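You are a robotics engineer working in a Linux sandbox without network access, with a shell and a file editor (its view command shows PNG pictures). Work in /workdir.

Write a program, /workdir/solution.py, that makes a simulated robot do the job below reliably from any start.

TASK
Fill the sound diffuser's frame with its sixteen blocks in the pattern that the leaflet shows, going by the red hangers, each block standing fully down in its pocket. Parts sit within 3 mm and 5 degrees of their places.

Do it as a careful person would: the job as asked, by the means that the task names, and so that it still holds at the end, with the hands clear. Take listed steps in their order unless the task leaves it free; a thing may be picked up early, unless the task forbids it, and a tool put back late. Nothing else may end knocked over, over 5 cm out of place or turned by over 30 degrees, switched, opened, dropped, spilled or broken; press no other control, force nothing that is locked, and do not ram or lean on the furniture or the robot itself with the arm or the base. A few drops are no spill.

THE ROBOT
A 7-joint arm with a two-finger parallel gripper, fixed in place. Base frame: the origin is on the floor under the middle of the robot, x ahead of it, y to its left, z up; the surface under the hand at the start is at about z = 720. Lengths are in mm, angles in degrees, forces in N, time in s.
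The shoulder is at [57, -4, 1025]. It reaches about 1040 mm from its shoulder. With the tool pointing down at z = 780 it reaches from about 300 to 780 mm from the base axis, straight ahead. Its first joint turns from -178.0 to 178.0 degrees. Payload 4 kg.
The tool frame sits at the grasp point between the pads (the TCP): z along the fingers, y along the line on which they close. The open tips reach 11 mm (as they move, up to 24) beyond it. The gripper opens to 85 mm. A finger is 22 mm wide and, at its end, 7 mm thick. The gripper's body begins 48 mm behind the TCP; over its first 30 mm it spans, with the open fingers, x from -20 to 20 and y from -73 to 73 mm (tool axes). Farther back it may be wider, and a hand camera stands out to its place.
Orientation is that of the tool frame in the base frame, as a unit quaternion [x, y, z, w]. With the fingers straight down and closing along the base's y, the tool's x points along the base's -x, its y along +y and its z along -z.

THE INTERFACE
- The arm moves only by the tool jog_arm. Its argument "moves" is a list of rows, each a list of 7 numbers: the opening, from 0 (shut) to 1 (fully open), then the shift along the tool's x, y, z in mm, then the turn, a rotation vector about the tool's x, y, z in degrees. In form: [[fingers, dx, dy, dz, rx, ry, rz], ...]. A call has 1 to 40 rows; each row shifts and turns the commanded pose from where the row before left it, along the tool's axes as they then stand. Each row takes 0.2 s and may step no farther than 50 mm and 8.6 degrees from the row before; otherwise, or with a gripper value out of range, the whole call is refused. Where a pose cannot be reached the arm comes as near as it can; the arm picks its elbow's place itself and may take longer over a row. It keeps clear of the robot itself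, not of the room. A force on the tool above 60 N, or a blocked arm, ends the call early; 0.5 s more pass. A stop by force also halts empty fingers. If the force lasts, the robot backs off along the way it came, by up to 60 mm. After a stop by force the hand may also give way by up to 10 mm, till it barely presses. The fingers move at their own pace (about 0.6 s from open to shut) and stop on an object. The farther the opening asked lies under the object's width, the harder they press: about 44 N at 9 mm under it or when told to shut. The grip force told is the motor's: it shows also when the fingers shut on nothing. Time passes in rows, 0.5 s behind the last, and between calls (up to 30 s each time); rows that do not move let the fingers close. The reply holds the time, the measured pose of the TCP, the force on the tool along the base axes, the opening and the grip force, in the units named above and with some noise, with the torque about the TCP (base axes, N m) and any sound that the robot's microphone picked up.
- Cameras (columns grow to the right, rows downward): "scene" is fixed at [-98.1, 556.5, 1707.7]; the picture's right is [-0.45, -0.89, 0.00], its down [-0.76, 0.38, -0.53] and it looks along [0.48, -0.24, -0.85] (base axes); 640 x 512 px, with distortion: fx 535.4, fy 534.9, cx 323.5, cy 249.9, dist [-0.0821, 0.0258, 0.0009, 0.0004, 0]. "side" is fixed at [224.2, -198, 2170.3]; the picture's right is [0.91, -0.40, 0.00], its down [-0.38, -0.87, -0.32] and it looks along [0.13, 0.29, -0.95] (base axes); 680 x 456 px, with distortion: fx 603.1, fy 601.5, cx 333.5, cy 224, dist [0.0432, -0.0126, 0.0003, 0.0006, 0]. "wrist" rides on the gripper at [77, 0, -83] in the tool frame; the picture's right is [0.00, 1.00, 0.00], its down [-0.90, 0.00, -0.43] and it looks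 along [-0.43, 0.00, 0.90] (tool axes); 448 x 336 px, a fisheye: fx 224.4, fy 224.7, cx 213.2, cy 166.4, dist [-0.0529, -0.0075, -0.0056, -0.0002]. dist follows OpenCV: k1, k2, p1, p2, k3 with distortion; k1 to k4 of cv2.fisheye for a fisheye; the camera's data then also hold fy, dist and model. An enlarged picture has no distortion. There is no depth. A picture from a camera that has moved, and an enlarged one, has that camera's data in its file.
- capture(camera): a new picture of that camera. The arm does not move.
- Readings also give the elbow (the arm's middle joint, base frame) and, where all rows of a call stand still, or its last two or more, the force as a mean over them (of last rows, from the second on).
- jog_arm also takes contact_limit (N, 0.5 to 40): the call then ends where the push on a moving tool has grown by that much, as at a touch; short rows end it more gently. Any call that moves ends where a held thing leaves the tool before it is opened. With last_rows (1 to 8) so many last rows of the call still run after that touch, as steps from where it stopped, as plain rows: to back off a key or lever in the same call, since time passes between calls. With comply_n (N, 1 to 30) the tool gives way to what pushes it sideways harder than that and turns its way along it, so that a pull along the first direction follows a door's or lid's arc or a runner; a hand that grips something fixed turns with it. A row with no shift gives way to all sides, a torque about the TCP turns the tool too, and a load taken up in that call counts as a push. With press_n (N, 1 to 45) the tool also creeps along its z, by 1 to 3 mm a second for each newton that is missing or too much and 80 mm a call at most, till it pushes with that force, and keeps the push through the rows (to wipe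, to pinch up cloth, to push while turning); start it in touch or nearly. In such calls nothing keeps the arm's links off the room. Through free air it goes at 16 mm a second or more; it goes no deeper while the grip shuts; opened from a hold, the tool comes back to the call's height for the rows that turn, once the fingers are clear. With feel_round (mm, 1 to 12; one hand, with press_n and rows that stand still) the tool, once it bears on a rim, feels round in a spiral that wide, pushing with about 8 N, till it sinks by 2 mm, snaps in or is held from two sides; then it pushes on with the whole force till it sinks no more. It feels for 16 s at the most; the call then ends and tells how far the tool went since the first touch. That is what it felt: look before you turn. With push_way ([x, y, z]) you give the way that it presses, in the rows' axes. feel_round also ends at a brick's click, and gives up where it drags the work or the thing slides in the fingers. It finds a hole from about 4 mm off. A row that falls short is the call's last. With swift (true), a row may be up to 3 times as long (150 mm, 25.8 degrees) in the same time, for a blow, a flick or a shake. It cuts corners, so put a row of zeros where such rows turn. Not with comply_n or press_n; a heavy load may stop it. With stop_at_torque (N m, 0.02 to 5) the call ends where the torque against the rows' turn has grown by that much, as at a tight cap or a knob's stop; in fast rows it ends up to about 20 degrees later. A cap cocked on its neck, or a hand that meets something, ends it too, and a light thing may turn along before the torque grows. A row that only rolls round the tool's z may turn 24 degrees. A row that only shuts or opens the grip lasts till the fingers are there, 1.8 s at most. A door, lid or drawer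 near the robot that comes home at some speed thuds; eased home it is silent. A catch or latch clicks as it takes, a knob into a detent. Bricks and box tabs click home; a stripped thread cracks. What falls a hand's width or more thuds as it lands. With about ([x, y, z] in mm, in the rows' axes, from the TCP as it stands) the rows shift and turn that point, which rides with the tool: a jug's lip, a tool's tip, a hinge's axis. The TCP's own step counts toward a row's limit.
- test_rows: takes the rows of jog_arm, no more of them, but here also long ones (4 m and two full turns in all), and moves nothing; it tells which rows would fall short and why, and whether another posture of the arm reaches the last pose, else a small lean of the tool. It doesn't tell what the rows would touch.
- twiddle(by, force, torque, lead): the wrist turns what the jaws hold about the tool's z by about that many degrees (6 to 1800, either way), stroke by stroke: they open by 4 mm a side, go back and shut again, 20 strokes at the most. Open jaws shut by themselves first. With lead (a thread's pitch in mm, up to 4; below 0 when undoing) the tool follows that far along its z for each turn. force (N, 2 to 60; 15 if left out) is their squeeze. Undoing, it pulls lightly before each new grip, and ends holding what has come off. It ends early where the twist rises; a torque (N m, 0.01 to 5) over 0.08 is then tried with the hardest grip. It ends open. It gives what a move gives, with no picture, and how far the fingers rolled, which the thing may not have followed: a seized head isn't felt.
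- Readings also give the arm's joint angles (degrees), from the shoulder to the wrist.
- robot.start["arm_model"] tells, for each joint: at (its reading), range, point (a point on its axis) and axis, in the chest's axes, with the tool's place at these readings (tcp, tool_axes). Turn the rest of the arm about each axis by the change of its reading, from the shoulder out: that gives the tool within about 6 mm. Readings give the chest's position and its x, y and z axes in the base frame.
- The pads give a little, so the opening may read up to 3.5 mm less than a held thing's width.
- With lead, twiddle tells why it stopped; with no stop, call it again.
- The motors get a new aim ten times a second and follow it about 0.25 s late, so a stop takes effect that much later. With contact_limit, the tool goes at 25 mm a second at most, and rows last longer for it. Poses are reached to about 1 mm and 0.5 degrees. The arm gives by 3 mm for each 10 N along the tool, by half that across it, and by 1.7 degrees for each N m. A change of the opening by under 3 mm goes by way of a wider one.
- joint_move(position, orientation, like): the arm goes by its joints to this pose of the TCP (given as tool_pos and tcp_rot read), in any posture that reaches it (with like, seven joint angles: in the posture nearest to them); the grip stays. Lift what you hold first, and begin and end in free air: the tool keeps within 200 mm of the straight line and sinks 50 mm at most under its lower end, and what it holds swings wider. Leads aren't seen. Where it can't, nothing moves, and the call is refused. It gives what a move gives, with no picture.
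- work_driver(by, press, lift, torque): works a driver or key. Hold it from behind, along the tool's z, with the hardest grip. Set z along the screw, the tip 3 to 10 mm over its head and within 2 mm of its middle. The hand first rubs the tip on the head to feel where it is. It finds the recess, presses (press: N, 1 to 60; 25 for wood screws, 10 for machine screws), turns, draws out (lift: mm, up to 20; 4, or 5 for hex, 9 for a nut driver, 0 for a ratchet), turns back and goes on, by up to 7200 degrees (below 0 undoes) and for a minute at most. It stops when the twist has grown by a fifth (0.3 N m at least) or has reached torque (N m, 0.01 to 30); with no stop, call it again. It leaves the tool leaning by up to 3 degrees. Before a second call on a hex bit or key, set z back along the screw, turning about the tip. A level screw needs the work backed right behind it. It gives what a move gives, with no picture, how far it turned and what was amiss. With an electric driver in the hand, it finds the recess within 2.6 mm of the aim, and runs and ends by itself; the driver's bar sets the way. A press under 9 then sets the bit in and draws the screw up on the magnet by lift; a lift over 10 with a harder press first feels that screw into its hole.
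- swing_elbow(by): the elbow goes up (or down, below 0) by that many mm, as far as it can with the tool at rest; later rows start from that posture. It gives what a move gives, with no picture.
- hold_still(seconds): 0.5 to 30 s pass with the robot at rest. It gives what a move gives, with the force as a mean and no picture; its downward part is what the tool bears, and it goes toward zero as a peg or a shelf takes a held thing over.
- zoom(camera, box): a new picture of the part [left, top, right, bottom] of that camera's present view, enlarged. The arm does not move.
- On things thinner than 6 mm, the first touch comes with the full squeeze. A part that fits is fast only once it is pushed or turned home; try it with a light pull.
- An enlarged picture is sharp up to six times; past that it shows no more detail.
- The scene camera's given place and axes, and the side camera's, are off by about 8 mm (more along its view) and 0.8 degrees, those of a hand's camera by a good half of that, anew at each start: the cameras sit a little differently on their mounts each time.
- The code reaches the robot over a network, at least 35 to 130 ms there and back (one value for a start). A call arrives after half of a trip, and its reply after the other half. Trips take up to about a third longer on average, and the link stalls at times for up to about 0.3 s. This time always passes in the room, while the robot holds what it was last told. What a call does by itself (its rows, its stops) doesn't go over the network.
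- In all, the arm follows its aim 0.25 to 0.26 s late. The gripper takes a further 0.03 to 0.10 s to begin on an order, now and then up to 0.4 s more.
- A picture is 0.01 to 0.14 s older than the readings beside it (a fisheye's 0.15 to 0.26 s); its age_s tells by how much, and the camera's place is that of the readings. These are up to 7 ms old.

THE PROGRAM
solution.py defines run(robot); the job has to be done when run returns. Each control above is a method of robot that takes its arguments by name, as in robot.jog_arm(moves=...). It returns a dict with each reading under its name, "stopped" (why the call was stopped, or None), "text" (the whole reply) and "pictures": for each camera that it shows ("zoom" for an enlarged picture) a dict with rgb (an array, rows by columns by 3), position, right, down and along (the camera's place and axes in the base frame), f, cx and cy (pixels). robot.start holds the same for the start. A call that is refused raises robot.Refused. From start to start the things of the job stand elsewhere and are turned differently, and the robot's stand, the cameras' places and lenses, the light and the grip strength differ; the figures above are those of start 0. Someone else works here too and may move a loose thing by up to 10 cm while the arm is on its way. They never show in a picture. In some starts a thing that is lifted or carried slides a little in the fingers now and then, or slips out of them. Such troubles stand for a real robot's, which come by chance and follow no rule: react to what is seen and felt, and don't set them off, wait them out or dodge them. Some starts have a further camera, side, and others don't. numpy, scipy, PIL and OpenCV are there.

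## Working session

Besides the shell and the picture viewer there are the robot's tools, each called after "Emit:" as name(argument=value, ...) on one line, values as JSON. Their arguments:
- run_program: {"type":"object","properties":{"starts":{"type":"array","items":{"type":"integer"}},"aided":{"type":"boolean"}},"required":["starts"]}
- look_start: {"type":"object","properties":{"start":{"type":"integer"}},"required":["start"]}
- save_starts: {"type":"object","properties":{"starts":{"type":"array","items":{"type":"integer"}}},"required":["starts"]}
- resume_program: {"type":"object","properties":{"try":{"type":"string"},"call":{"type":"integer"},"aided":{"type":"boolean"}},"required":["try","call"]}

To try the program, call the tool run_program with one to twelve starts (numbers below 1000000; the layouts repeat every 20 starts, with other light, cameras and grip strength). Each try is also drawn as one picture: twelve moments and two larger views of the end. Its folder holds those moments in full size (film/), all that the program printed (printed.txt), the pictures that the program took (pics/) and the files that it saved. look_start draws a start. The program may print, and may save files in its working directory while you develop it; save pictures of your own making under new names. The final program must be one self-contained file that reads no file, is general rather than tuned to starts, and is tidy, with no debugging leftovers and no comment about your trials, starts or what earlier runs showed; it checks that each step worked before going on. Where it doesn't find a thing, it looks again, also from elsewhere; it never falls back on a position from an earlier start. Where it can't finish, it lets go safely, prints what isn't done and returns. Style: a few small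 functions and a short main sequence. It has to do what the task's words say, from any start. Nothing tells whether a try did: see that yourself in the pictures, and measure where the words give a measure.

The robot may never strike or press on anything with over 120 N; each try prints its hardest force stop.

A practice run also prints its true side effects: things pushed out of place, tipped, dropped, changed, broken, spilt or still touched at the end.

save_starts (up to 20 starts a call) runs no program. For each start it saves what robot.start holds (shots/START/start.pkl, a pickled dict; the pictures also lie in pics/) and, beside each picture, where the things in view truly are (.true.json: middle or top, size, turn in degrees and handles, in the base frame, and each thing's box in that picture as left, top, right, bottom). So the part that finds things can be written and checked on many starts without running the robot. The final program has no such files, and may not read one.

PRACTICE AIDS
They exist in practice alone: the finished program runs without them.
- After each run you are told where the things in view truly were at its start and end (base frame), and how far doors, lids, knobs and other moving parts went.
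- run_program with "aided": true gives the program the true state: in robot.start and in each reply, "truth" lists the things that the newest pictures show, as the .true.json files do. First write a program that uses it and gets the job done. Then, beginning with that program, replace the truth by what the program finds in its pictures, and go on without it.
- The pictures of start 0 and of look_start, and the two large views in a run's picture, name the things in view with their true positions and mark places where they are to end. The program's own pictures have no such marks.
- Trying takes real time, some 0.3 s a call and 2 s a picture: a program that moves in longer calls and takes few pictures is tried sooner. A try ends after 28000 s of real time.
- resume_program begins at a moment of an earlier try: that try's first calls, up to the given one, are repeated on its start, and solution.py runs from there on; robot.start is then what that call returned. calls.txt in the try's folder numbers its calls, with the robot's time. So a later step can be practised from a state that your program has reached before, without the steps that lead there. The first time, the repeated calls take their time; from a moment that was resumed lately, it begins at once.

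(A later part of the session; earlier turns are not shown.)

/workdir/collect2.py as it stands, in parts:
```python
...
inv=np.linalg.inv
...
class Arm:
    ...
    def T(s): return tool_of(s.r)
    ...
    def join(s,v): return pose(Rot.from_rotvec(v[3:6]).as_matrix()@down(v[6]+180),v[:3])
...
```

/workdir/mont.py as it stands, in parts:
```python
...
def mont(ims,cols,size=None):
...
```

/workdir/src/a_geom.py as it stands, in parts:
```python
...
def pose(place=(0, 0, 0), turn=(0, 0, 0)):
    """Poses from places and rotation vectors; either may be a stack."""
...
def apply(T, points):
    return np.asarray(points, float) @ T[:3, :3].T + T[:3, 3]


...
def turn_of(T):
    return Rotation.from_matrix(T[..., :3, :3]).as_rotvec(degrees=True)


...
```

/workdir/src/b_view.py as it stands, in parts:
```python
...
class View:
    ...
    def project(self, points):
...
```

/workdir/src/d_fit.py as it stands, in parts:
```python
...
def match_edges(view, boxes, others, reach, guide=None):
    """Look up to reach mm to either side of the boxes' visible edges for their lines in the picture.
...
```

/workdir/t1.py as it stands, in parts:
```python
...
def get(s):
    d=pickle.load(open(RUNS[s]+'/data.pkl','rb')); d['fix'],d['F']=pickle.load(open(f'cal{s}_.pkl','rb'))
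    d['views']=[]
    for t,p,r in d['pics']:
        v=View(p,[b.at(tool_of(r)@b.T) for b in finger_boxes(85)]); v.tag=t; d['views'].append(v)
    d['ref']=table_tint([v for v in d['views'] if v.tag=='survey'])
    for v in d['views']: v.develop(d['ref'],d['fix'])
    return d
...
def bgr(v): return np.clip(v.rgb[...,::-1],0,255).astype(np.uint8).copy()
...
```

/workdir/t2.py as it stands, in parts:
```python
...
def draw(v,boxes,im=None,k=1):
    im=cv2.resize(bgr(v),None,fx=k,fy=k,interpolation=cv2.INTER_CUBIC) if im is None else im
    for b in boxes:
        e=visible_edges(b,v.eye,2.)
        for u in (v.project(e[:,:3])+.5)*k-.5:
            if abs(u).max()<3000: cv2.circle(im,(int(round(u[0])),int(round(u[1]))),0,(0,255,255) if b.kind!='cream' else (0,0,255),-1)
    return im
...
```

```bash
cd /workdir && cat armdev.py base.py collect2.py t1.py t2.py mont.py
```

```text
def wrap(a): return (a+180)%360-180
def bearing(p): return np.degrees(np.arctan2(p[1],p[0]-60))
class Arm:
    def __init__(s,robot):
        s.robot=robot; s.r=robot.start
        m=robot.start['arm_model']; P=np.array(m['point']); ch=np.array(robot.start['chest position'])
        s.S=ch+[P[0,0],P[0,1],P[1,2]]
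        s.L=[np.linalg.norm(a-b) for a,b in[(P[1],P[3]),(P[3],P[5]),(P[5],np.array(m['tcp']))]]
        s.mount=inv(tool_of(s.r))@cam_of(s.r['pictures']['wrist']); s.open=1.
    @property
    def T(s): return tool_of(s.r)
    def posture(s,T):
        a,b,c=s.L; d=T[:3,3]-c*T[:3,2]-s.S; D=np.linalg.norm(d)
        cs=(D*D-a*a-b*b)/(2*a*b)
        if abs(cs)>1: return None
        q4=np.arccos(cs); q1=np.arctan2(d[1],d[0]); q2=np.arctan2(np.hypot(d[0],d[1]),d[2])-np.arctan2(b*np.sin(q4),a+b*cs)
        M=Rot.from_euler('ZY',[q1,q2+q4]).as_matrix().T@T[:3,:3]
        e=Rot.from_matrix(M).as_euler('ZYZ',degrees=True)
        return np.array([*np.degrees([q1,q2,0,q4]),-e[0],e[1],wrap(180-e[2])])
    def jump(s,T):
        s.r=s.robot.joint_move(position=T[:3,3].tolist(),orientation=Rot.from_matrix(T[:3,:3]).as_quat().tolist(),like=s.posture(T).tolist())
    def split(s,T):
        z=T[:3,2]; ax=np.cross(-Z,z); n=np.linalg.norm(ax); lean=ax/max(n,1e-9)*np.arctan2(n,-z[2])
        R=Rot.from_rotvec(-lean).as_matrix()@T[:3,:3]
        b=bearing(T[:3,3]-s.L[2]*z)
        return np.r_[T[:3,3],lean,b+wrap(np.degrees(np.arctan2(R[1,0],R[0,0]))-b)]
    def join(s,v): return pose(Rot.from_rotvec(v[3:6]).as_matrix()@down(v[6]+180),v[:3])
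    def line(s,A,B,step=40):
        a,b=s.split(A),s.split(B); d=b-a
        n=int(np.ceil(max(np.linalg.norm(d[:3])/step,(np.degrees(np.linalg.norm(d[3:6]))+abs(d[6]))/8,1)))
        return [s.join(a+d*k/n) for k in range(1,n+1)]
    def follow(s,path,**kw):
        rows=[];A=s.T
        for B in path:
            D=inv(A)@B; rows.append([s.open,*D[:3,3].tolist(),*np.degrees(Rot.from_matrix(D[:3,:3]).as_rotvec()).tolist()]); A=B
        for i in range(0,len(rows),40): s.r=s.robot.jog_arm(moves=rows[i:i+40],**kw)
    def go(s,T,**kw):
        s.follow(s.line(s.T,T),**kw)
        D=inv(T)@s.T; print('go',T[:3,3].round(),'err',D[:3,3].round(1),np.degrees(Rot.from_matrix(D[:3,:3]).as_rotvec()).round(1),np.round(s.r['joint angles']),s.posture(T).round(),s.r['stopped'])
import numpy as np, cv2, time, pickle, json, glob
from scipy.spatial.transform import Rotation as Rot

def unit(v):
    v=np.asarray(v,float); return v/np.linalg.norm(v,axis=-1,keepdims=True)
def pose(R=np.eye(3), p=(0,0,0)):
    T=np.eye(4); T[:3,:3]=R; T[:3,3]=p; return T
def turn(axis,deg): return Rot.from_rotvec(np.radians(deg)*unit(axis)).as_matrix()
def apply(T,P): return np.asarray(P,float)@T[:3,:3].T+T[:3,3]
inv=np.linalg.inv
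X,Y,Z=np.eye(3)
def down(yaw): return turn(Z,yaw)@np.diag([-1.,1,-1])
def tool_of(r): return pose(Rot.from_quat(r['tcp_rot']).as_matrix(), r['tool_pos'])
def cam_of(pic): return pose(Rot.from_matrix(np.array([pic['right'],pic['down'],pic['along']]).T).as_matrix(),pic['position'])
class View:
    def __init__(s,pic,fix=np.eye(4)):
        s.rgb=pic.get('rgb'); s.T0=cam_of(pic); s.T=s.T0@fix
        s.f=np.array([pic['f'],pic.get('fy',pic['f'])]); s.c=np.array([pic['cx'],pic['cy']])
        s.model=pic.get('model'); s.dist=np.array(pic.get('dist',[0]*5),float)
    def project(s,P):
        Q=(np.asarray(P,float)-s.T[:3,3])@s.T[:3,:3]
        k=s.dist
        if s.model=='fisheye':
            r=np.hypot(Q[...,0],Q[...,1])+1e-9; t=np.minimum(np.arctan2(r,Q[...,2]),1.35); t2=t*t
            xy=Q[...,:2]*(t*(1+t2*(k[0]+t2*(k[1]+t2*(k[2]+t2*k[3]))))/r)[...,None]
        else:
            xy=Q[...,:2]/np.maximum(Q[...,2:],1e-3)
            if s.model:
                x,y=xy[...,0],xy[...,1]; r2=np.minimum(x*x+y*y,1.5); g=1+r2*(k[0]+r2*(k[1]+r2*k[4]))
                xy=np.stack([x*g+2*k[2]*x*y+k[3]*(r2+2*x*x), y*g+k[2]*(r2+2*y*y)+2*k[3]*x*y],-1)
        return xy*s.f+s.c
def load(path):
    pic=json.load(open(path+'.json')); pic['rgb']=cv2.imread(path+'.png')[:,:,::-1].copy(); return pic
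import numpy as np, cv2, time, pickle, json, glob
from scipy.spatial.transform import Rotation as Rot

def unit(v):
    v=np.asarray(v,float); return v/np.linalg.norm(v,axis=-1,keepdims=True)
def pose(R=np.eye(3), p=(0,0,0)):
    T=np.eye(4); T[:3,:3]=R; T[:3,3]=p; return T
def turn(axis,deg): return Rot.from_rotvec(np.radians(deg)*unit(axis)).as_matrix()
def apply(T,P): return np.asarray(P,float)@T[:3,:3].T+T[:3,3]
inv=np.linalg.inv
X,Y,Z=np.eye(3)
def down(yaw): return turn(Z,yaw)@np.diag([-1.,1,-1])
def tool_of(r): return pose(Rot.from_quat(r['tcp_rot']).as_matrix(), r['tool_pos'])
def cam_of(pic): return pose(Rot.from_matrix(np.array([pic['right'],pic['down'],pic['along']]).T).as_matrix(),pic['position'])
class View:
    def __init__(s,pic,fix=np.eye(4)):
        s.rgb=pic.get('rgb'); s.T0=cam_of(pic); s.T=s.T0@fix
        s.f=np.array([pic['f'],pic.get('fy',pic['f'])]); s.c=np.array([pic['cx'],pic['cy']])
        s.model=pic.get('model'); s.dist=np.array(pic.get('dist',[0]*5),float)
    def project(s,P):
        Q=(np.asarray(P,float)-s.T[:3,3])@s.T[:3,:3]
        k=s.dist
        if s.model=='fisheye':
            r=np.hypot(Q[...,0],Q[...,1])+1e-9; t=np.minimum(np.arctan2(r,Q[...,2]),1.35); t2=t*t
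            xy=Q[...,:2]*(t*(1+t2*(k[0]+t2*(k[1]+t2*(k[2]+t2*k[3]))))/r)[...,None]
        else:
            xy=Q[...,:2]/np.maximum(Q[...,2:],1e-3)
            if s.model:
                x,y=xy[...,0],xy[...,1]; r2=np.minimum(x*x+y*y,1.5); g=1+r2*(k[0]+r2*(k[1]+r2*k[4]))
                xy=np.stack([x*g+2*k[2]*x*y+k[3]*(r2+2*x*x), y*g+k[2]*(r2+2*y*y)+2*k[3]*x*y],-1)
        return xy*s.f+s.c
def load(path):
    pic=json.load(open(path+'.json')); pic['rgb']=cv2.imread(path+'.png')[:,:,::-1].copy(); return pic
def wrap(a): return (a+180)%360-180
def bearing(p): return np.degrees(np.arctan2(p[1],p[0]-60))
class Arm:
    def __init__(s,robot):
        s.robot=robot; s.r=robot.start
        m=robot.start['arm_model']; P=np.array(m['point']); ch=np.array(robot.start['chest position'])
        s.S=ch+[P[0,0],P[0,1],P[1,2]]
        s.L=[np.linalg.norm(a-b) for a,b in[(P[1],P[3]),(P[3],P[5]),(P[5],np.array(m['tcp']))]]
        s.mount=inv(tool_of(s.r))@cam_of(s.r['pictures']['wrist']); s.open=1.
    @property
    def T(s): return tool_of(s.r)
    def posture(s,T):
        a,b,c=s.L; d=T[:3,3]-c*T[:3,2]-s.S; D=np.linalg.norm(d)
        cs=(D*D-a*a-b*b)/(2*a*b)
        if abs(cs)>1: return None
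        q4=np.arccos(cs); q1=np.arctan2(d[1],d[0]); q2=np.arctan2(np.hypot(d[0],d[1]),d[2])-np.arctan2(b*np.sin(q4),a+b*cs)
        M=Rot.from_euler('ZY',[q1,q2+q4]).as_matrix().T@T[:3,:3]
        e=Rot.from_matrix(M).as_euler('ZYZ',degrees=True)
        return np.array([*np.degrees([q1,q2,0,q4]),-e[0],e[1],wrap(180-e[2])])
    def jump(s,T):
        s.r=s.robot.joint_move(position=T[:3,3].tolist(),orientation=Rot.from_matrix(T[:3,:3]).as_quat().tolist(),like=s.posture(T).tolist())
    def split(s,T):
        z=T[:3,2]; ax=np.cross(-Z,z); n=np.linalg.norm(ax); lean=ax/max(n,1e-9)*np.arctan2(n,-z[2])
        R=Rot.from_rotvec(-lean).as_matrix()@T[:3,:3]
        b=bearing(T[:3,3]-s.L[2]*z)
        return np.r_[T[:3,3],lean,b+wrap(np.degrees(np.arctan2(R[1,0],R[0,0]))-b)]
    def join(s,v): return pose(Rot.from_rotvec(v[3:6]).as_matrix()@down(v[6]+180),v[:3])
    def line(s,A,B,step=40):
        a,b=s.split(A),s.split(B); d=b-a
        n=int(np.ceil(max(np.linalg.norm(d[:3])/step,(np.degrees(np.linalg.norm(d[3:6]))+abs(d[6]))/8,1)))
        return [s.join(a+d*k/n) for k in range(1,n+1)]
    def follow(s,path,**kw):
        rows=[];A=s.T
        for B in path:
            D=inv(A)@B; rows.append([s.open,*D[:3,3].tolist(),*np.degrees(Rot.from_matrix(D[:3,:3]).as_rotvec()).tolist()]); A=B
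        for i in range(0,len(rows),40): s.r=s.robot.jog_arm(moves=rows[i:i+40],**kw)
    def go(s,T,**kw):
        s.follow(s.line(s.T,T),**kw)
        D=inv(T)@s.T
def run(robot):
    st=robot.start; arm=Arm(robot); data=dict(start=st,pics=[]); truth={}
    def keep(tag,r,key):
        data['pics'].append((tag,r['pictures'][key],arm.r)); 
        for t in r.get('truth',[]): truth[(t['name'],tuple(t['centre']))]=t
    def zoom(tag,P):
        v=View(st['pictures']['wrist']); v.T=arm.T@arm.mount
        uv=v.project(P); lo=np.clip(uv.min(0),0,[448,336]);hi=np.clip(uv.max(0),0,[448,336])
        keep(tag,robot.zoom(camera='wrist',box=[int(lo[0]),int(lo[1]),int(hi[0]),int(hi[1])]),'zoom')
    fr=[t for t in st['truth'] if 'frame' in t['name']][0]; c=np.array(fr['centre']); az=bearing(c)
    def over(a,r,tilt,z=1060): return pose(turn(Z,a)@turn(Y,-tilt)@down(180),turn(Z,a)@[r-60,0,z]+[60,0,0])
    first=True
    for a,r,t in [(-40,480,20),(-14,480,20),(14,480,20),(40,480,20),(36,680,20),(12,680,20),(-12,680,20),(-36,680,20)]:
        T=over(az+a,r,t)
        if first: arm.jump(T); first=False
        else: arm.go(T)
        arm.r=robot.hold_still(seconds=.5)
        keep('survey',robot.capture(camera='wrist'),'wrist')
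    F=pose(turn(Z,fr['yaw']),[c[0],c[1],720])@pose(p=[0,11,0]); c=F[:3,3]+[0,0,32]
    corners=apply(F,[[x,y,32] for x in(-105,105) for y in (-105,105)])
    def aim(c,yaw,tilt,d,up=15):
        R=down(yaw)@turn(Y,tilt); C=R@arm.mount[:3,:3]
        return pose(C,c-C@turn(X,up)[:,2]*d)@inv(arm.mount)
    arm.go(over(az,500,0))
    for yaw,tilt,d in [(-135,0,290),(-45,-20,300),(45,10,330),(135,-15,290)]:
        arm.go(aim(c,az+180+yaw,tilt,d)); arm.r=robot.hold_still(seconds=.5); zoom('frame',corners)
    blocks=[t for t in truth.values() if 'block' in t['name']]
    blocks.sort(key=lambda t:-t['tilt']-('tall' in t['name'])-.5*('low' in t['name']))
    blocks=sorted(blocks[:6],key=lambda t:bearing(t['centre']))
    for t in blocks:
        c=np.array(t['centre'])
        for tilt in (0,10,20,30,40):
            T=aim(c,bearing(c)+180,tilt,270,10); q=arm.posture(T)
            if q is not None and q[3]>20: break
        H=arm.T.copy(); H[2,3]=1050; H2=T.copy(); H2[2,3]=1050
        if arm.posture(H2) is None or arm.posture(H) is None: continue
        arm.go(H);arm.go(H2);arm.go(T);arm.r=robot.hold_still(seconds=.5)
        zoom('block',c+np.array([[x,y,0] for x in(-90,90) for y in(-90,90)]))
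    data['truth']=list(truth.values()); print(len(truth))
    pickle.dump(data,open('data.pkl','wb'))
import pickle,glob,sys
exec(''.join(open(f).read() for f in sorted(glob.glob('src/[a-y]_*.py'))))
from mont import mont
RUNS={14:'runs/004_start14',**{s:f'runs/006_start{s}' for s in (1,2,5,13,15,19)}}
def tool_of(r):
    T=pose(r['tool_pos']); T[:3,:3]=Rotation.from_quat(r['tcp_rot']).as_matrix(); return T
def get(s):
    d=pickle.load(open(RUNS[s]+'/data.pkl','rb')); d['fix'],d['F']=pickle.load(open(f'cal{s}_.pkl','rb'))
    d['views']=[]
    for t,p,r in d['pics']:
        v=View(p,[b.at(tool_of(r)@b.T) for b in finger_boxes(85)]); v.tag=t; d['views'].append(v)
    d['ref']=table_tint([v for v in d['views'] if v.tag=='survey'])
    for v in d['views']: v.develop(d['ref'],d['fix'])
    return d
PAL=dict(table=(0,90,0),cream=(255,255,255),orange=(0,130,255),teal=(255,200,0),brown=(200,0,160),wood=(60,130,130),hanger=(0,0,255))
def lab(v): return np.clip(sum(v.maps[k][...,None]*np.array(c) for k,c in PAL.items())*v.clear[...,None]+(1-v.clear[...,None])*v.rgb[...,::-1]*.7+(1-v.clear[...,None])*np.array([80,0,0]),0,255).astype(np.uint8)
def bgr(v): return np.clip(v.rgb[...,::-1],0,255).astype(np.uint8).copy()
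if __name__=='__main__':
    ims=[]
    for s,k in [(2,5),(15,6),(19,2),(15,12),(1,1),(5,13),(2,13),(14,12)]:
        v=get(s)['views'][k]; ims+=[bgr(v),lab(v)]
    cv2.imwrite('pics/m.png',mont(ims,4))
from t1 import *
import t1,time
t1.DEBUG=len(sys.argv)>1
def draw(v,boxes,im=None,k=1):
    im=cv2.resize(bgr(v),None,fx=k,fy=k,interpolation=cv2.INTER_CUBIC) if im is None else im
    for b in boxes:
        e=visible_edges(b,v.eye,2.)
        for u in (v.project(e[:,:3])+.5)*k-.5:
            if abs(u).max()<3000: cv2.circle(im,(int(round(u[0])),int(round(u[1]))),0,(0,255,255) if b.kind!='cream' else (0,0,255),-1)
    return im
NAME=dict(low='cream',short='orange',medium='teal',tall='brown')
def compare(blocks,truth):
    out=[]
    for t in truth:
        k=NAME.get(t['name'].split()[0])
        if k:
            c=[b for b in blocks if b.kind==k]
            b=min(c,key=lambda b:norm(b.middle-t['centre'])); tilt=np.degrees(np.arccos(abs(b.T[2,2])))
            dy=(np.degrees(np.arctan2(b.T[1,0],b.T[0,0]))-t['yaw']+45)%90-45 if t['tilt']<45 else 0
            out.append('%s%.1f/%d/%d'%(k[0],norm(b.middle-t['centre']),round(tilt-t['tilt']),round(dy)))
    return ' '.join(out)
if __name__=='__main__':
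  ims=[]
  for s in ([int(a) for a in sys.argv[1:]] or RUNS):
    d=get(s); t0=time.time()
    sv=[v.develop(d['ref']) for v in d['views'] if v.tag=='survey']
    table=table_box(bare_table(sv)); leaf=find_leaflet(sv,table); t1_=time.time(); fr=find_frame(sv,table,leaf); t2=time.time()
    print(s,'frame coarse err',(fr.middle-d['F'][:3,3]).round(1),end=' ')
    fv=[v for v in d['views'] if v.tag=='frame']
    err,fr=calibrate(fv,fr,d['ref']); fr=turn_to_hangers(fv,fr); t3=time.time()
    print('fine',(fr.middle-d['F'][:3,3]).round(1),turn_of(inv(d['F'])@fr.T).round(2),'mount',(inv(d['fix'])@err)[:3,3].round(1),turn_of(inv(d['fix'])@err).round(2))
    for v in d['views']: v.develop(d['ref'],err)
    leaf=find_leaflet(sv,table)
    bl=find_blocks(sv,table,[leaf,leaflet_stand(leaf)],[]); print(len(bl),compare(bl,d['truth']),np.diff([t0,t1_,t2,t3,time.time()]).round(1))
    pickle.dump((err,fr,leaf,table,bl),open(f'world{s}.pkl','wb'))
    ims+=[draw(sv[k],bl+[fr,leaf,table],k=2) for k in (5,)]
  cv2.imwrite('pics/m.png',mont(ims[:4],2))
import sys,cv2,numpy as np
def mont(ims,cols,size=None):
    ims=[cv2.imread(i) if isinstance(i,str) else i for i in ims]
    if size: ims=[cv2.resize(i,None,fx=size/max(i.shape[:2]),fy=size/max(i.shape[:2]),interpolation=cv2.INTER_AREA if size<max(i.shape[:2]) else cv2.INTER_CUBIC) for i in ims]
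    H=max(i.shape[0] for i in ims);W=max(i.shape[1] for i in ims)
    rows=(len(ims)+cols-1)//cols
    out=np.zeros((rows*H,cols*W,3),np.uint8)
    for k,i in enumerate(ims):
        r,c=divmod(k,cols); out[r*H:r*H+i.shape[0],c*W:c*W+i.shape[1]]=i
    return out
if __name__=='__main__':
    cv2.imwrite(sys.argv[1],mont(sys.argv[4:],int(sys.argv[2]),int(sys.argv[3])))
```

```bash
cd /workdir && python -c "
from t1 import *
d=get(13)
ims=[bgr(v) for v in d['views']]
cv2.imwrite('pics/m.png',mont(ims[:16],4))
print([v.tag for v in d['views']])
for t in d['truth']: print(t)
" | cut -c1-200 | head -30
```

```text
['survey', 'survey', 'survey', 'survey', 'survey', 'survey', 'survey', 'survey', 'frame', 'frame', 'frame', 'frame', 'block', 'block', 'block', 'block']
{'name': 'diffuser frame', 'centre': [497.0, -6.0, 736.0], 'size': [196.0, 218.0, 32.0], 'yaw': 90.0, 'tilt': 0, 'foot_top_z': [720.0, 752.0]}
{'name': 'low diffuser block', 'centre': [450.0, -298.0, 744.0], 'size': [40.0, 40.0, 30.0], 'yaw': 78.0, 'tilt': 0, 'foot_top_z': [729.0, 759.0]}
{'name': 'medium diffuser block', 'centre': [540.0, -178.0, 760.0], 'size': [40.0, 40.0, 80.0], 'yaw': 81.0, 'tilt': 0, 'foot_top_z': [720.0, 800.0]}
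{'name': 'short diffuser block', 'centre': [328.0, -311.0, 747.0], 'size': [40.0, 40.0, 55.0], 'yaw': -158.0, 'tilt': 0, 'foot_top_z': [720.0, 775.0]}
{'name': 'tall diffuser block', 'centre': [596.0, -426.0, 781.0], 'size': [40.0, 40.0, 105.0], 'yaw': -91.0, 'tilt': 0, 'foot_top_z': [729.0, 834.0]}
{'name': 'tall diffuser block', 'centre': [596.0, -350.0, 781.0], 'size': [40.0, 40.0, 105.0], 'yaw': -88.0, 'tilt': 0, 'foot_top_z': [729.0, 834.0]}
{'name': 'short diffuser block', 'centre': [528.0, -381.0, 756.0], 'size': [40.0, 40.0, 55.0], 'yaw': 110.0, 'tilt': 0, 'foot_top_z': [729.0, 784.0]}
{'name': 'medium diffuser block', 'centre': [610.0, -195.0, 760.0], 'size': [40.0, 40.0, 80.0], 'yaw': -112.0, 'tilt': 0, 'foot_top_z': [720.0, 800.0]}
{'name': 'low diffuser block', 'centre': [351.0, -233.0, 735.0], 'size': [40.0, 40.0, 30.0], 'yaw': -101.0, 'tilt': 0, 'foot_top_z': [720.0, 750.0]}
{'name': 'short diffuser block', 'centre': [390.0, 327.0, 752.0], 'size': [40.0, 40.0, 55.0], 'yaw': 108.0, 'tilt': 19, 'foot_top_z': [720.0, 785.0]}
{'name': 'tall diffuser block', 'centre': [679.0, 298.0, 748.0], 'size': [40.0, 40.0, 105.0], 'yaw': -69.0, 'tilt': 90, 'foot_top_z': [720.0, 776.0]}
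{'name': 'low diffuser block', 'centre': [492.0, 144.0, 735.0], 'size': [40.0, 40.0, 30.0], 'yaw': -162.0, 'tilt': 0, 'foot_top_z': [720.0, 750.0]}
{'name': 'medium diffuser block', 'centre': [497.0, 247.0, 769.0], 'size': [40.0, 40.0, 80.0], 'yaw': -142.0, 'tilt': 0, 'foot_top_z': [729.0, 809.0]}
{'name': 'medium diffuser block', 'centre': [556.0, 336.0, 769.0], 'size': [40.0, 40.0, 80.0], 'yaw': -101.0, 'tilt': 0, 'foot_top_z': [729.0, 809.0]}
{'name': 'low diffuser block', 'centre': [365.0, 399.0, 735.0], 'size': [40.0, 40.0, 30.0], 'yaw': 12.0, 'tilt': 0, 'foot_top_z': [720.0, 750.0]}
{'name': 'tall diffuser block', 'centre': [545.0, 511.0, 772.0], 'size': [40.0, 40.0, 105.0], 'yaw': 52.0, 'tilt': 0, 'foot_top_z': [720.0, 825.0]}
```

View /workdir/pics/m.png

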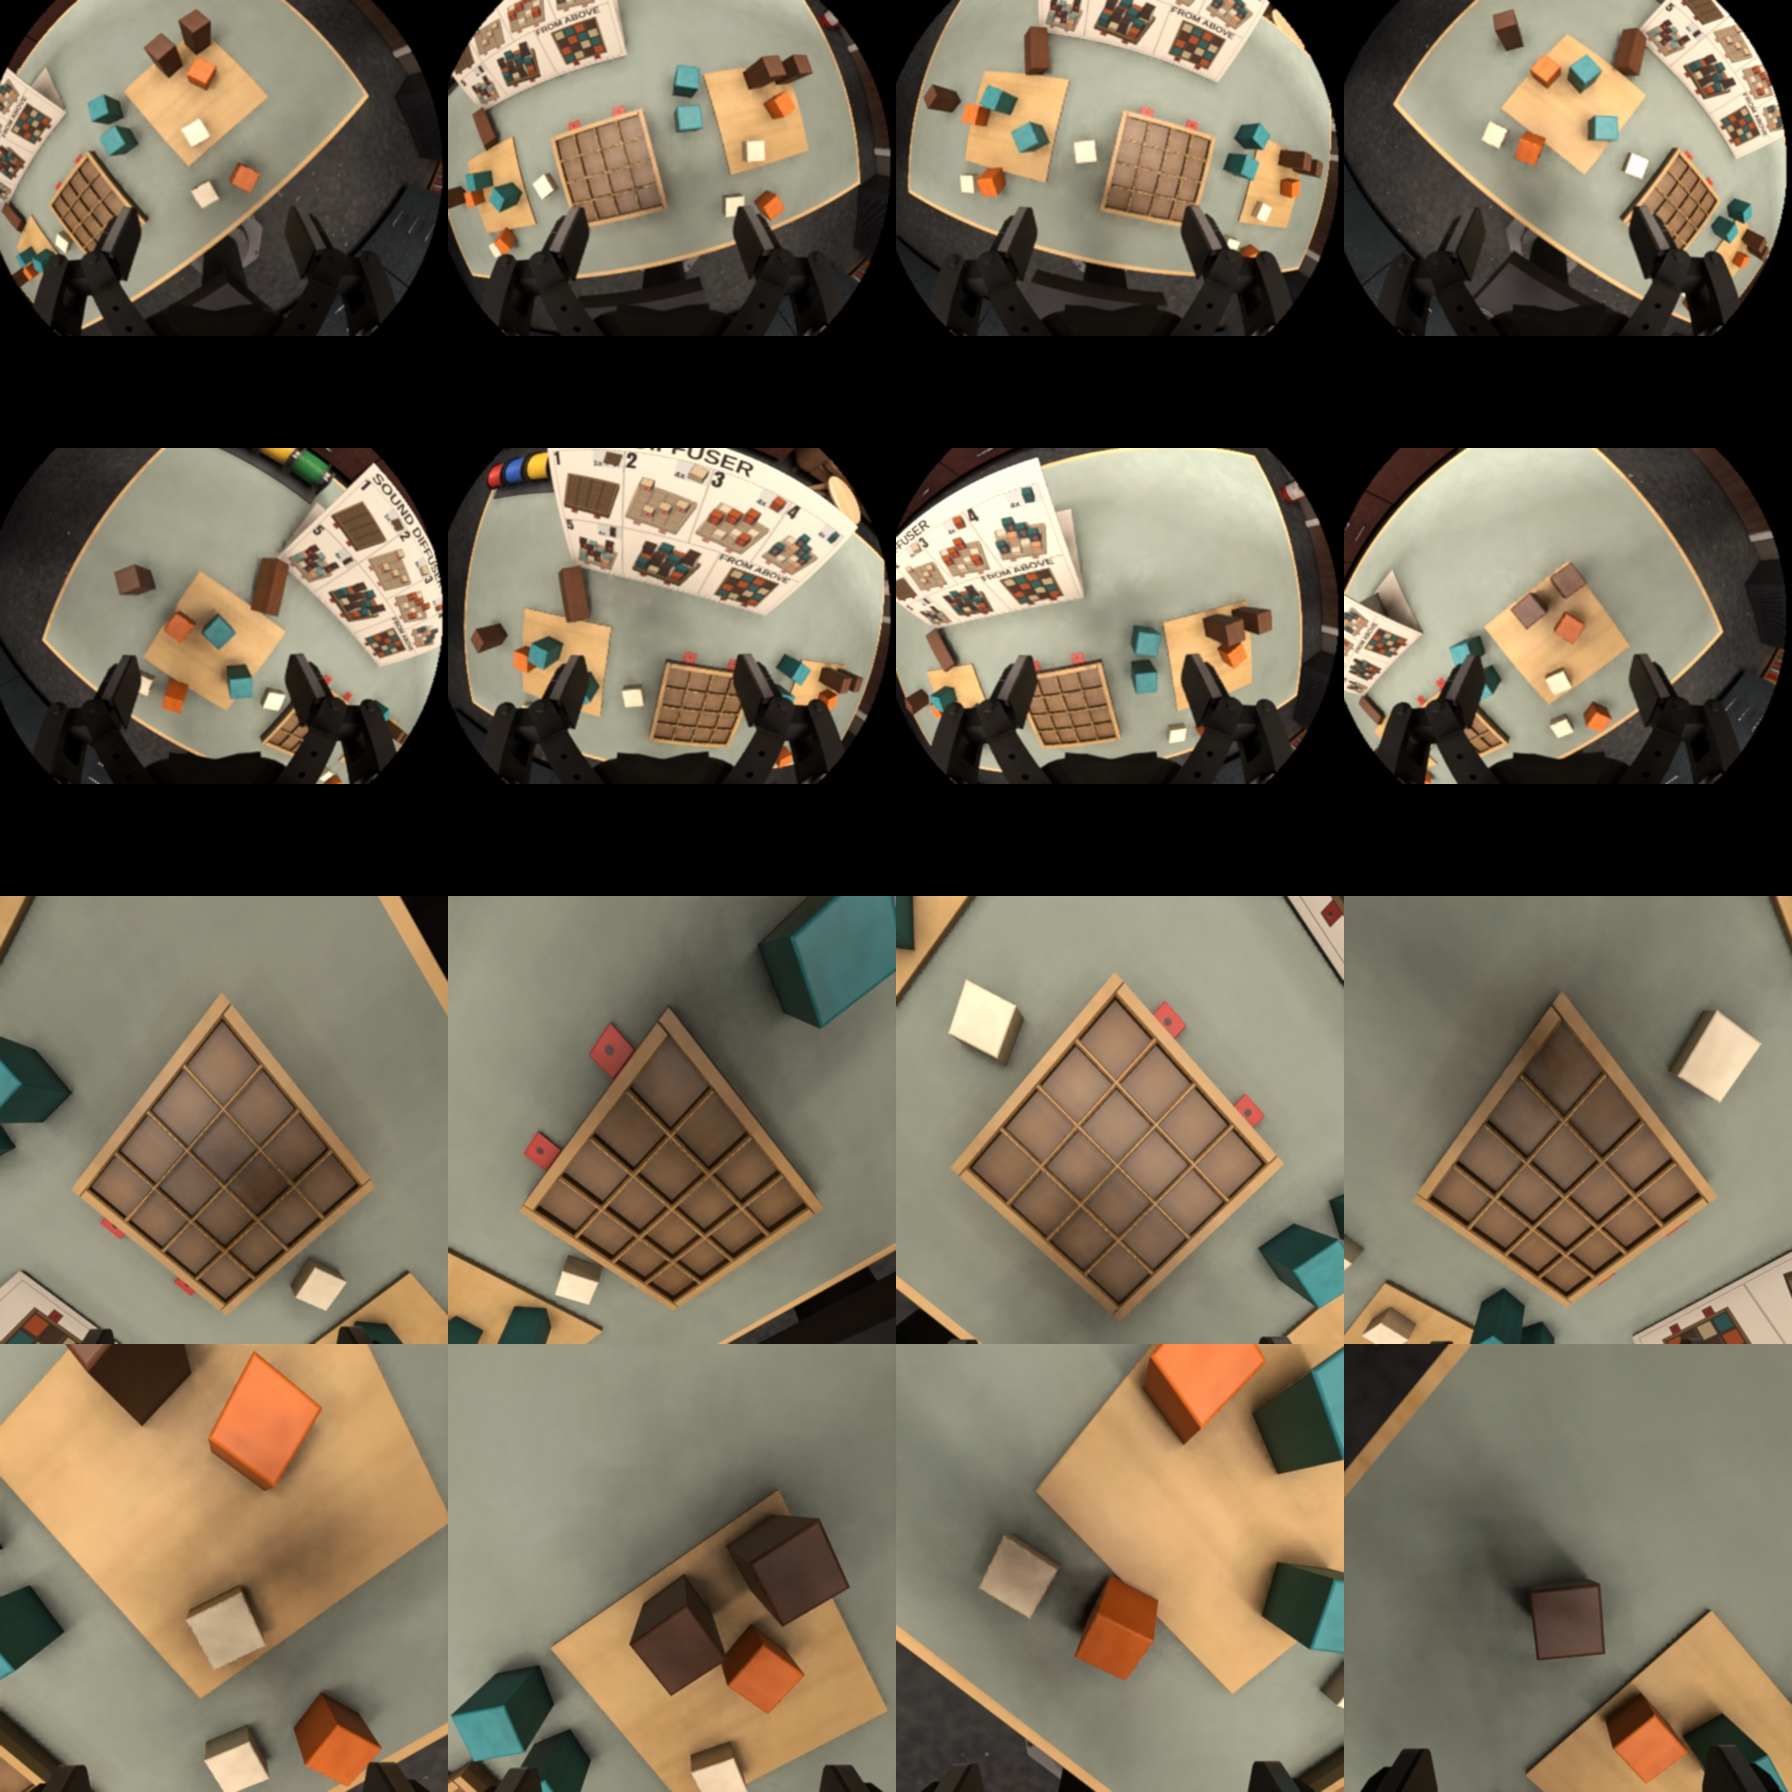

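```bash
cd /workdir && cat > t4.py <<'E'
from t2 import *
t1.DEBUG=False
for s in (1,2,5,13,15,19):
    d=get(s); F=d['F']
    rim=RIM.at(F@RIM.T)
    out=[]
    for v in d['views']:
        if v.tag=='block': continue
        p,pl,ok=match_edges(v,[rim],(),5 if v.tag=='survey' else 2)
        if ok.sum()<40: continue
        p,pl=p[ok],pl[ok]
        # residual in px as function of image shift
        def mis(x):
            q=apply(F@pose((x[0],x[1],0))@np.diag([1+x[2]/98,1+x[2]/98,1,1])@inv(F),p)
            return np.sum((q-v.eye)*pl,1)
        x=least_squares(mis,np.zeros(3),loss='cauchy',f_scale=.4).x
        dv=v.T[:3,:3].T@F[:3,:3]@[x[0],x[1],0]
        out.append('%s uv=%s d=%s grow %.1f'%(v.tag[0],v.project(F[:3,3]).round(),dv.round(1),x[2]))
    print(s,d['fix'][:3,3].round(1),turn_of(d['fix']).round(2),d['pics'][0][1]['f'],d['pics'][0][1]['dist']);print('  '+'\n  '.join(out))
E
python t4.py
```

```text
1 [-4.6  0.5 -5.6] [-0.06 -0.01 -0.34] 224.4 [-0.0529 -0.0075 -0.0056 -0.0002]
  s uv=[107. 219.] d=[ 0.3 -3.1 -0.3] grow -1.5
  s uv=[165. 187.] d=[-2.8  4.   0.4] grow 3.6
  s uv=[258. 186.] d=[-1.2 -0.7 -0.1] grow -0.9
  s uv=[319. 219.] d=[-2.8 -2.1 -0.2] grow -0.8
  f uv=[214. 257.] d=[ 0.9 -0.1 -0.1] grow -0.2
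  f uv=[217. 250.] d=[-0.3  1.1  1.1] grow 0.6
  f uv=[218. 254.] d=[-0.4  0.4  0.3] grow 0.1
2 [ 1.2 -1.9  1.6] [0.16 0.09 0.33] 224.4 [-0.0529 -0.0075 -0.0056 -0.0002]
  s uv=[ 76. 184.] d=[-5.6  5.5  0.5] grow -2.4
  s uv=[153. 137.] d=[-0.6  0.1  0. ] grow -1.0
  s uv=[273. 135.] d=[-2.8  3.   0.3] grow -1.5
  s uv=[349. 182.] d=[-0.6 -2.4 -0.2] grow 3.1
  s uv=[330. 253.] d=[-0.9 11.7  1.1] grow 7.6
  s uv=[263. 229.] d=[-2.7  1.8  0.1] grow -0.6
  s uv=[165. 228.] d=[-1.   1.1  0.1] grow 1.7
  f uv=[223. 284.] d=[-0.3 -0.7 -0.3] grow -1.1
  f uv=[220. 291.] d=[-0.7  0.2  0.2] grow -0.5
  f uv=[220. 289.] d=[-0.4 -0.8 -0.7] grow -0.2
5 [-0.6  1.6 -8.8] [-0.02 -0.02  0.19] 224.4 [-0.0529 -0.0075 -0.0056 -0.0002]
  s uv=[ 84. 191.] d=[1.1 2.9 0.3] grow -0.7
  s uv=[155. 144.] d=[ 1.1 -0.7 -0.1] grow -1.1
  s uv=[267. 144.] d=[-0.4  4.7  0.5] grow -1.2
  s uv=[340. 188.] d=[-14.1   8.3   0.8] grow 15.5
  s uv=[255. 236.] d=[-2.7  2.9  0.3] grow -0.3
  s uv=[167. 234.] d=[-3.9 -5.2 -0.5] grow -4.2
  f uv=[214. 274.] d=[-0.6 -1.3 -0.6] grow 0.4
  f uv=[198. 285.] d=[-0.7  0.7  0.7] grow 0.4
  f uv=[201. 286.] d=[-0.3  0.5  0.5] grow -0.6
13 [ 0.3 -0.9 -2.6] [0.24 0.26 0.6 ] 224.4 [-0.0529 -0.0075 -0.0056 -0.0002]
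  s uv=[ 96. 211.] d=[-6.2  3.6  0.3] grow -1.5
  s uv=[162. 171.] d=[0.3 3.8 0.4] grow -1.0
  s uv=[262. 171.] d=[-1.1 -4.8 -0.5] grow -1.4
  s uv=[252. 257.] d=[0.8 7.2 0.7] grow 2.8
  s uv=[174. 258.] d=[1.2 2.8 0.3] grow 0.6
  f uv=[224. 285.] d=[-0.4 -2.2 -1.1] grow 0.2
  f uv=[223. 296.] d=[-0.   0.4  0.4] grow -0.5
  f uv=[220. 288.] d=[-0.  -1.  -0.9] grow -0.4
15 [-2.3  0.5  5. ] [ 0.09  0.27 -0.43] 224.4 [-0.0529 -0.0075 -0.0056 -0.0002]
  s uv=[ 91. 198.] d=[-2.6  0.7  0.1] grow -2.0
  s uv=[163. 162.] d=[ 3.2 -1.5 -0.1] grow -1.2
  s uv=[271. 163.] d=[-1.4 -2.4 -0.2] grow -0.8
  s uv=[337. 204.] d=[-2.  -0.8 -0.1] grow -0.3
  s uv=[258. 251.] d=[-12.9  87.7   8.8] grow 63.0
  s uv=[174. 250.] d=[-1.6  3.   0.3] grow 0.1
  f uv=[245. 256.] d=[0.4 0.3 0.2] grow -1.2
  f uv=[252. 255.] d=[2.5 0.8 0.8] grow 0.6
  f uv=[253. 257.] d=[-1.1  0.8  0.6] grow -0.5
19 [-2.   0.3  9.7] [ 0.41 -0.54  0.25] 224.4 [-0.0529 -0.0075 -0.0056 -0.0002]
  s uv=[113. 232.] d=[-1.2 -0.4 -0. ] grow -0.8
  s uv=[173. 203.] d=[-3.7 -3.6 -0.3] grow -0.8
  s uv=[258. 202.] d=[-3.3 -0.7 -0. ] grow -1.1
  s uv=[320. 229.] d=[-0.7  1.8  0.2] grow 2.6
  s uv=[182. 282.] d=[ 5.2 -5.2 -0.5] grow -6.5
  f uv=[225. 278.] d=[-0.9 -0.7 -0.3] grow -0.6
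  f uv=[214. 291.] d=[-1.7  0.3  0.3] grow -0.1
  f uv=[217. 287.] d=[1.2 0.5 0.4] grow -0.2
```

```bash
cd /workdir && cat > t5.py <<'E'
from t2 import *
d=get(15)
for t,p,r in d['pics'][1:3]+d['pics'][8:10]:
    print({k:v for k,v in p.items() if k!='rgb'}); print(r['tool_pos'],r['tcp_rot'])
F=d['F']; rim=RIM.at(F@RIM.T); ims=[]
for k in (1,2,8,9):
    v=d['views'][k]; K=6 if k<8 else 2
    im=draw(v,[rim],k=K); c=((v.project(F[:3,3])+.5)*K).astype(int); 
    c=np.clip(c,448,np.array(im.shape[1::-1])-448); ims.append(im[c[1]-448:c[1]+448,c[0]-448:c[0]+448])
cv2.imwrite('pics/m.png',mont(ims,2))
E
python t5.py; cat ds.py | head -60
```

```text
{'position': array([ 458.3,  236.1, 1164.5]), 'right': array([ 0.5092, -0.8606, -0.001 ]), 'down': array([-0.857 , -0.5072,  0.0912]), 'along': array([-0.0791, -0.0455, -0.9958]), 'f': 224.4, 'cx': 213.2, 'cy': 166.4, 'fy': 224.7, 'dist': array([-0.0529, -0.0075, -0.0056, -0.0002]), 'model': 'fisheye', 'age_s': 0.254}
[421.6, 215.0, 1060.4] [0.949, 0.26, 0.17, -0.046]
{'position': array([ 299.1,  396. , 1164.7]), 'right': array([ 0.8557, -0.5173, -0.005 ]), 'down': array([-0.5144, -0.852 ,  0.0974]), 'along': array([-0.0547, -0.0808, -0.9952]), 'f': 224.4, 'cx': 213.2, 'cy': 166.4, 'fy': 224.7, 'dist': array([-0.0529, -0.0075, -0.0056, -0.0002]), 'model': 'fisheye', 'age_s': 0.244}
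[276.7, 359.3, 1060.1] [0.858, 0.484, 0.149, -0.087]
{'position': array([ 377.9,  255.4, 1038.4]), 'right': array([-1.    ,  0.    ,  0.0027]), 'down': array([0.0012, 0.9025, 0.4305]), 'along': array([-0.0024,  0.4305, -0.9025]), 'f': 461.8, 'cx': 246.2, 'cy': 393.9, 'age_s': 0.24}
[378.2, 333.1, 955.3] [-0.707, 0.707, 0.001, -0.001]
{'position': array([ 532.2,  304.2, 1011.7]), 'right': array([-0.0057, -1.    , -0.003 ]), 'down': array([-0.701 ,  0.0019,  0.7131]), 'along': array([-0.7131,  0.0061, -0.701 ]), 'f': 450.4, 'cx': 250.4, 'cy': 402.8, 'age_s': 0.256}
[432.0, 306.0, 959.7] [0.985, -0.003, -0.174, -0.002]
from base import *
from scipy.optimize import least_squares
RUNS={14:'runs/004_start14',**{s:f'runs/006_start{s}' for s in (1,2,5,13,15,19)}}
def vec(x): return pose(Rot.from_rotvec(np.radians(x[3:6])).as_matrix(),x[:3])
def sample(img,uv):
    return cv2.remap(img,uv[...,0].astype(np.float32),uv[...,1].astype(np.float32),cv2.INTER_LINEAR,borderMode=cv2.BORDER_REPLICATE)
def cal(d):
    fr=[t for t in d['truth'] if 'frame' in t['name']][0]
    F0=pose(turn(Z,fr['yaw']),[*fr['centre'][:2],720])@pose(p=[0,11,0])
    pics=[p for t,p,r in d['pics'] if t=='frame']
    t=np.linspace(-88,88,30); P=[];D=[];N=[]
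    for k in range(4):
        R=turn(Z,90*k); P.append(np.c_[t,np.full_like(t,98),np.full_like(t,32)]@R.T); D.append(np.tile(R[:,0],(30,1))); N.append(np.tile(R[:,1],(30,1)))
    P,D,N=np.vstack(P),np.vstack(D),np.vstack(N)
    x=np.zeros(10); model=lambda x:(vec(x[:6]), F0@pose(turn(Z,x[8]),[x[6],x[7],x[9]]))
    for rad in [14,10,6,4,3,3]:
        fix,F=model(x); obs=[]
        for pic in pics:
            v=View(pic,fix); img=cv2.GaussianBlur(v.rgb.astype(np.float32),(0,0),0.7)
            uv=v.project(apply(F,P)); dd=unit(v.project(apply(F,P+D))-uv); n=dd[:,::-1]*[1,-1]
            n*=np.sign(((v.project(apply(F,P+N))-uv)*n).sum(1))[:,None]
            s=np.arange(-rad,rad+.01,.25); prof=sample(img,uv[:,None]+s[None,:,None]*n[:,None])
            g=-(np.gradient(prof[...,0]*1.0-prof[...,2]*.6,axis=1))*4
            i=g.argmax(1); ok=(g.max(1)>5)&(i>0)&(i<len(s)-1)&(uv>3).all(1)&(uv<444).all(1)
            obs.append((ok,uv+s[i][:,None]*n,n))
        def res(x):
            fix,F=model(x)
            return np.concatenate([(((View(pic,fix).project(apply(F,P))-q)*n).sum(1))[ok] for pic,(ok,q,n) in zip(pics,obs)])
        x=least_squares(res,x,loss='cauchy',f_scale=rad/6).x
    print(x.round(2),np.median(abs(res(x))).round(2))
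    return model(x)
def get(s):
    d=pickle.load(open(RUNS[s]+'/data.pkl','rb'))
    try: d['fix'],d['F']=pickle.load(open(f'cal{s}_.pkl','rb'))
    except FileNotFoundError:
        d['fix'],d['F']=cal(d); pickle.dump((d['fix'],d['F']),open(f'cal{s}_.pkl','wb'))
    return d
```

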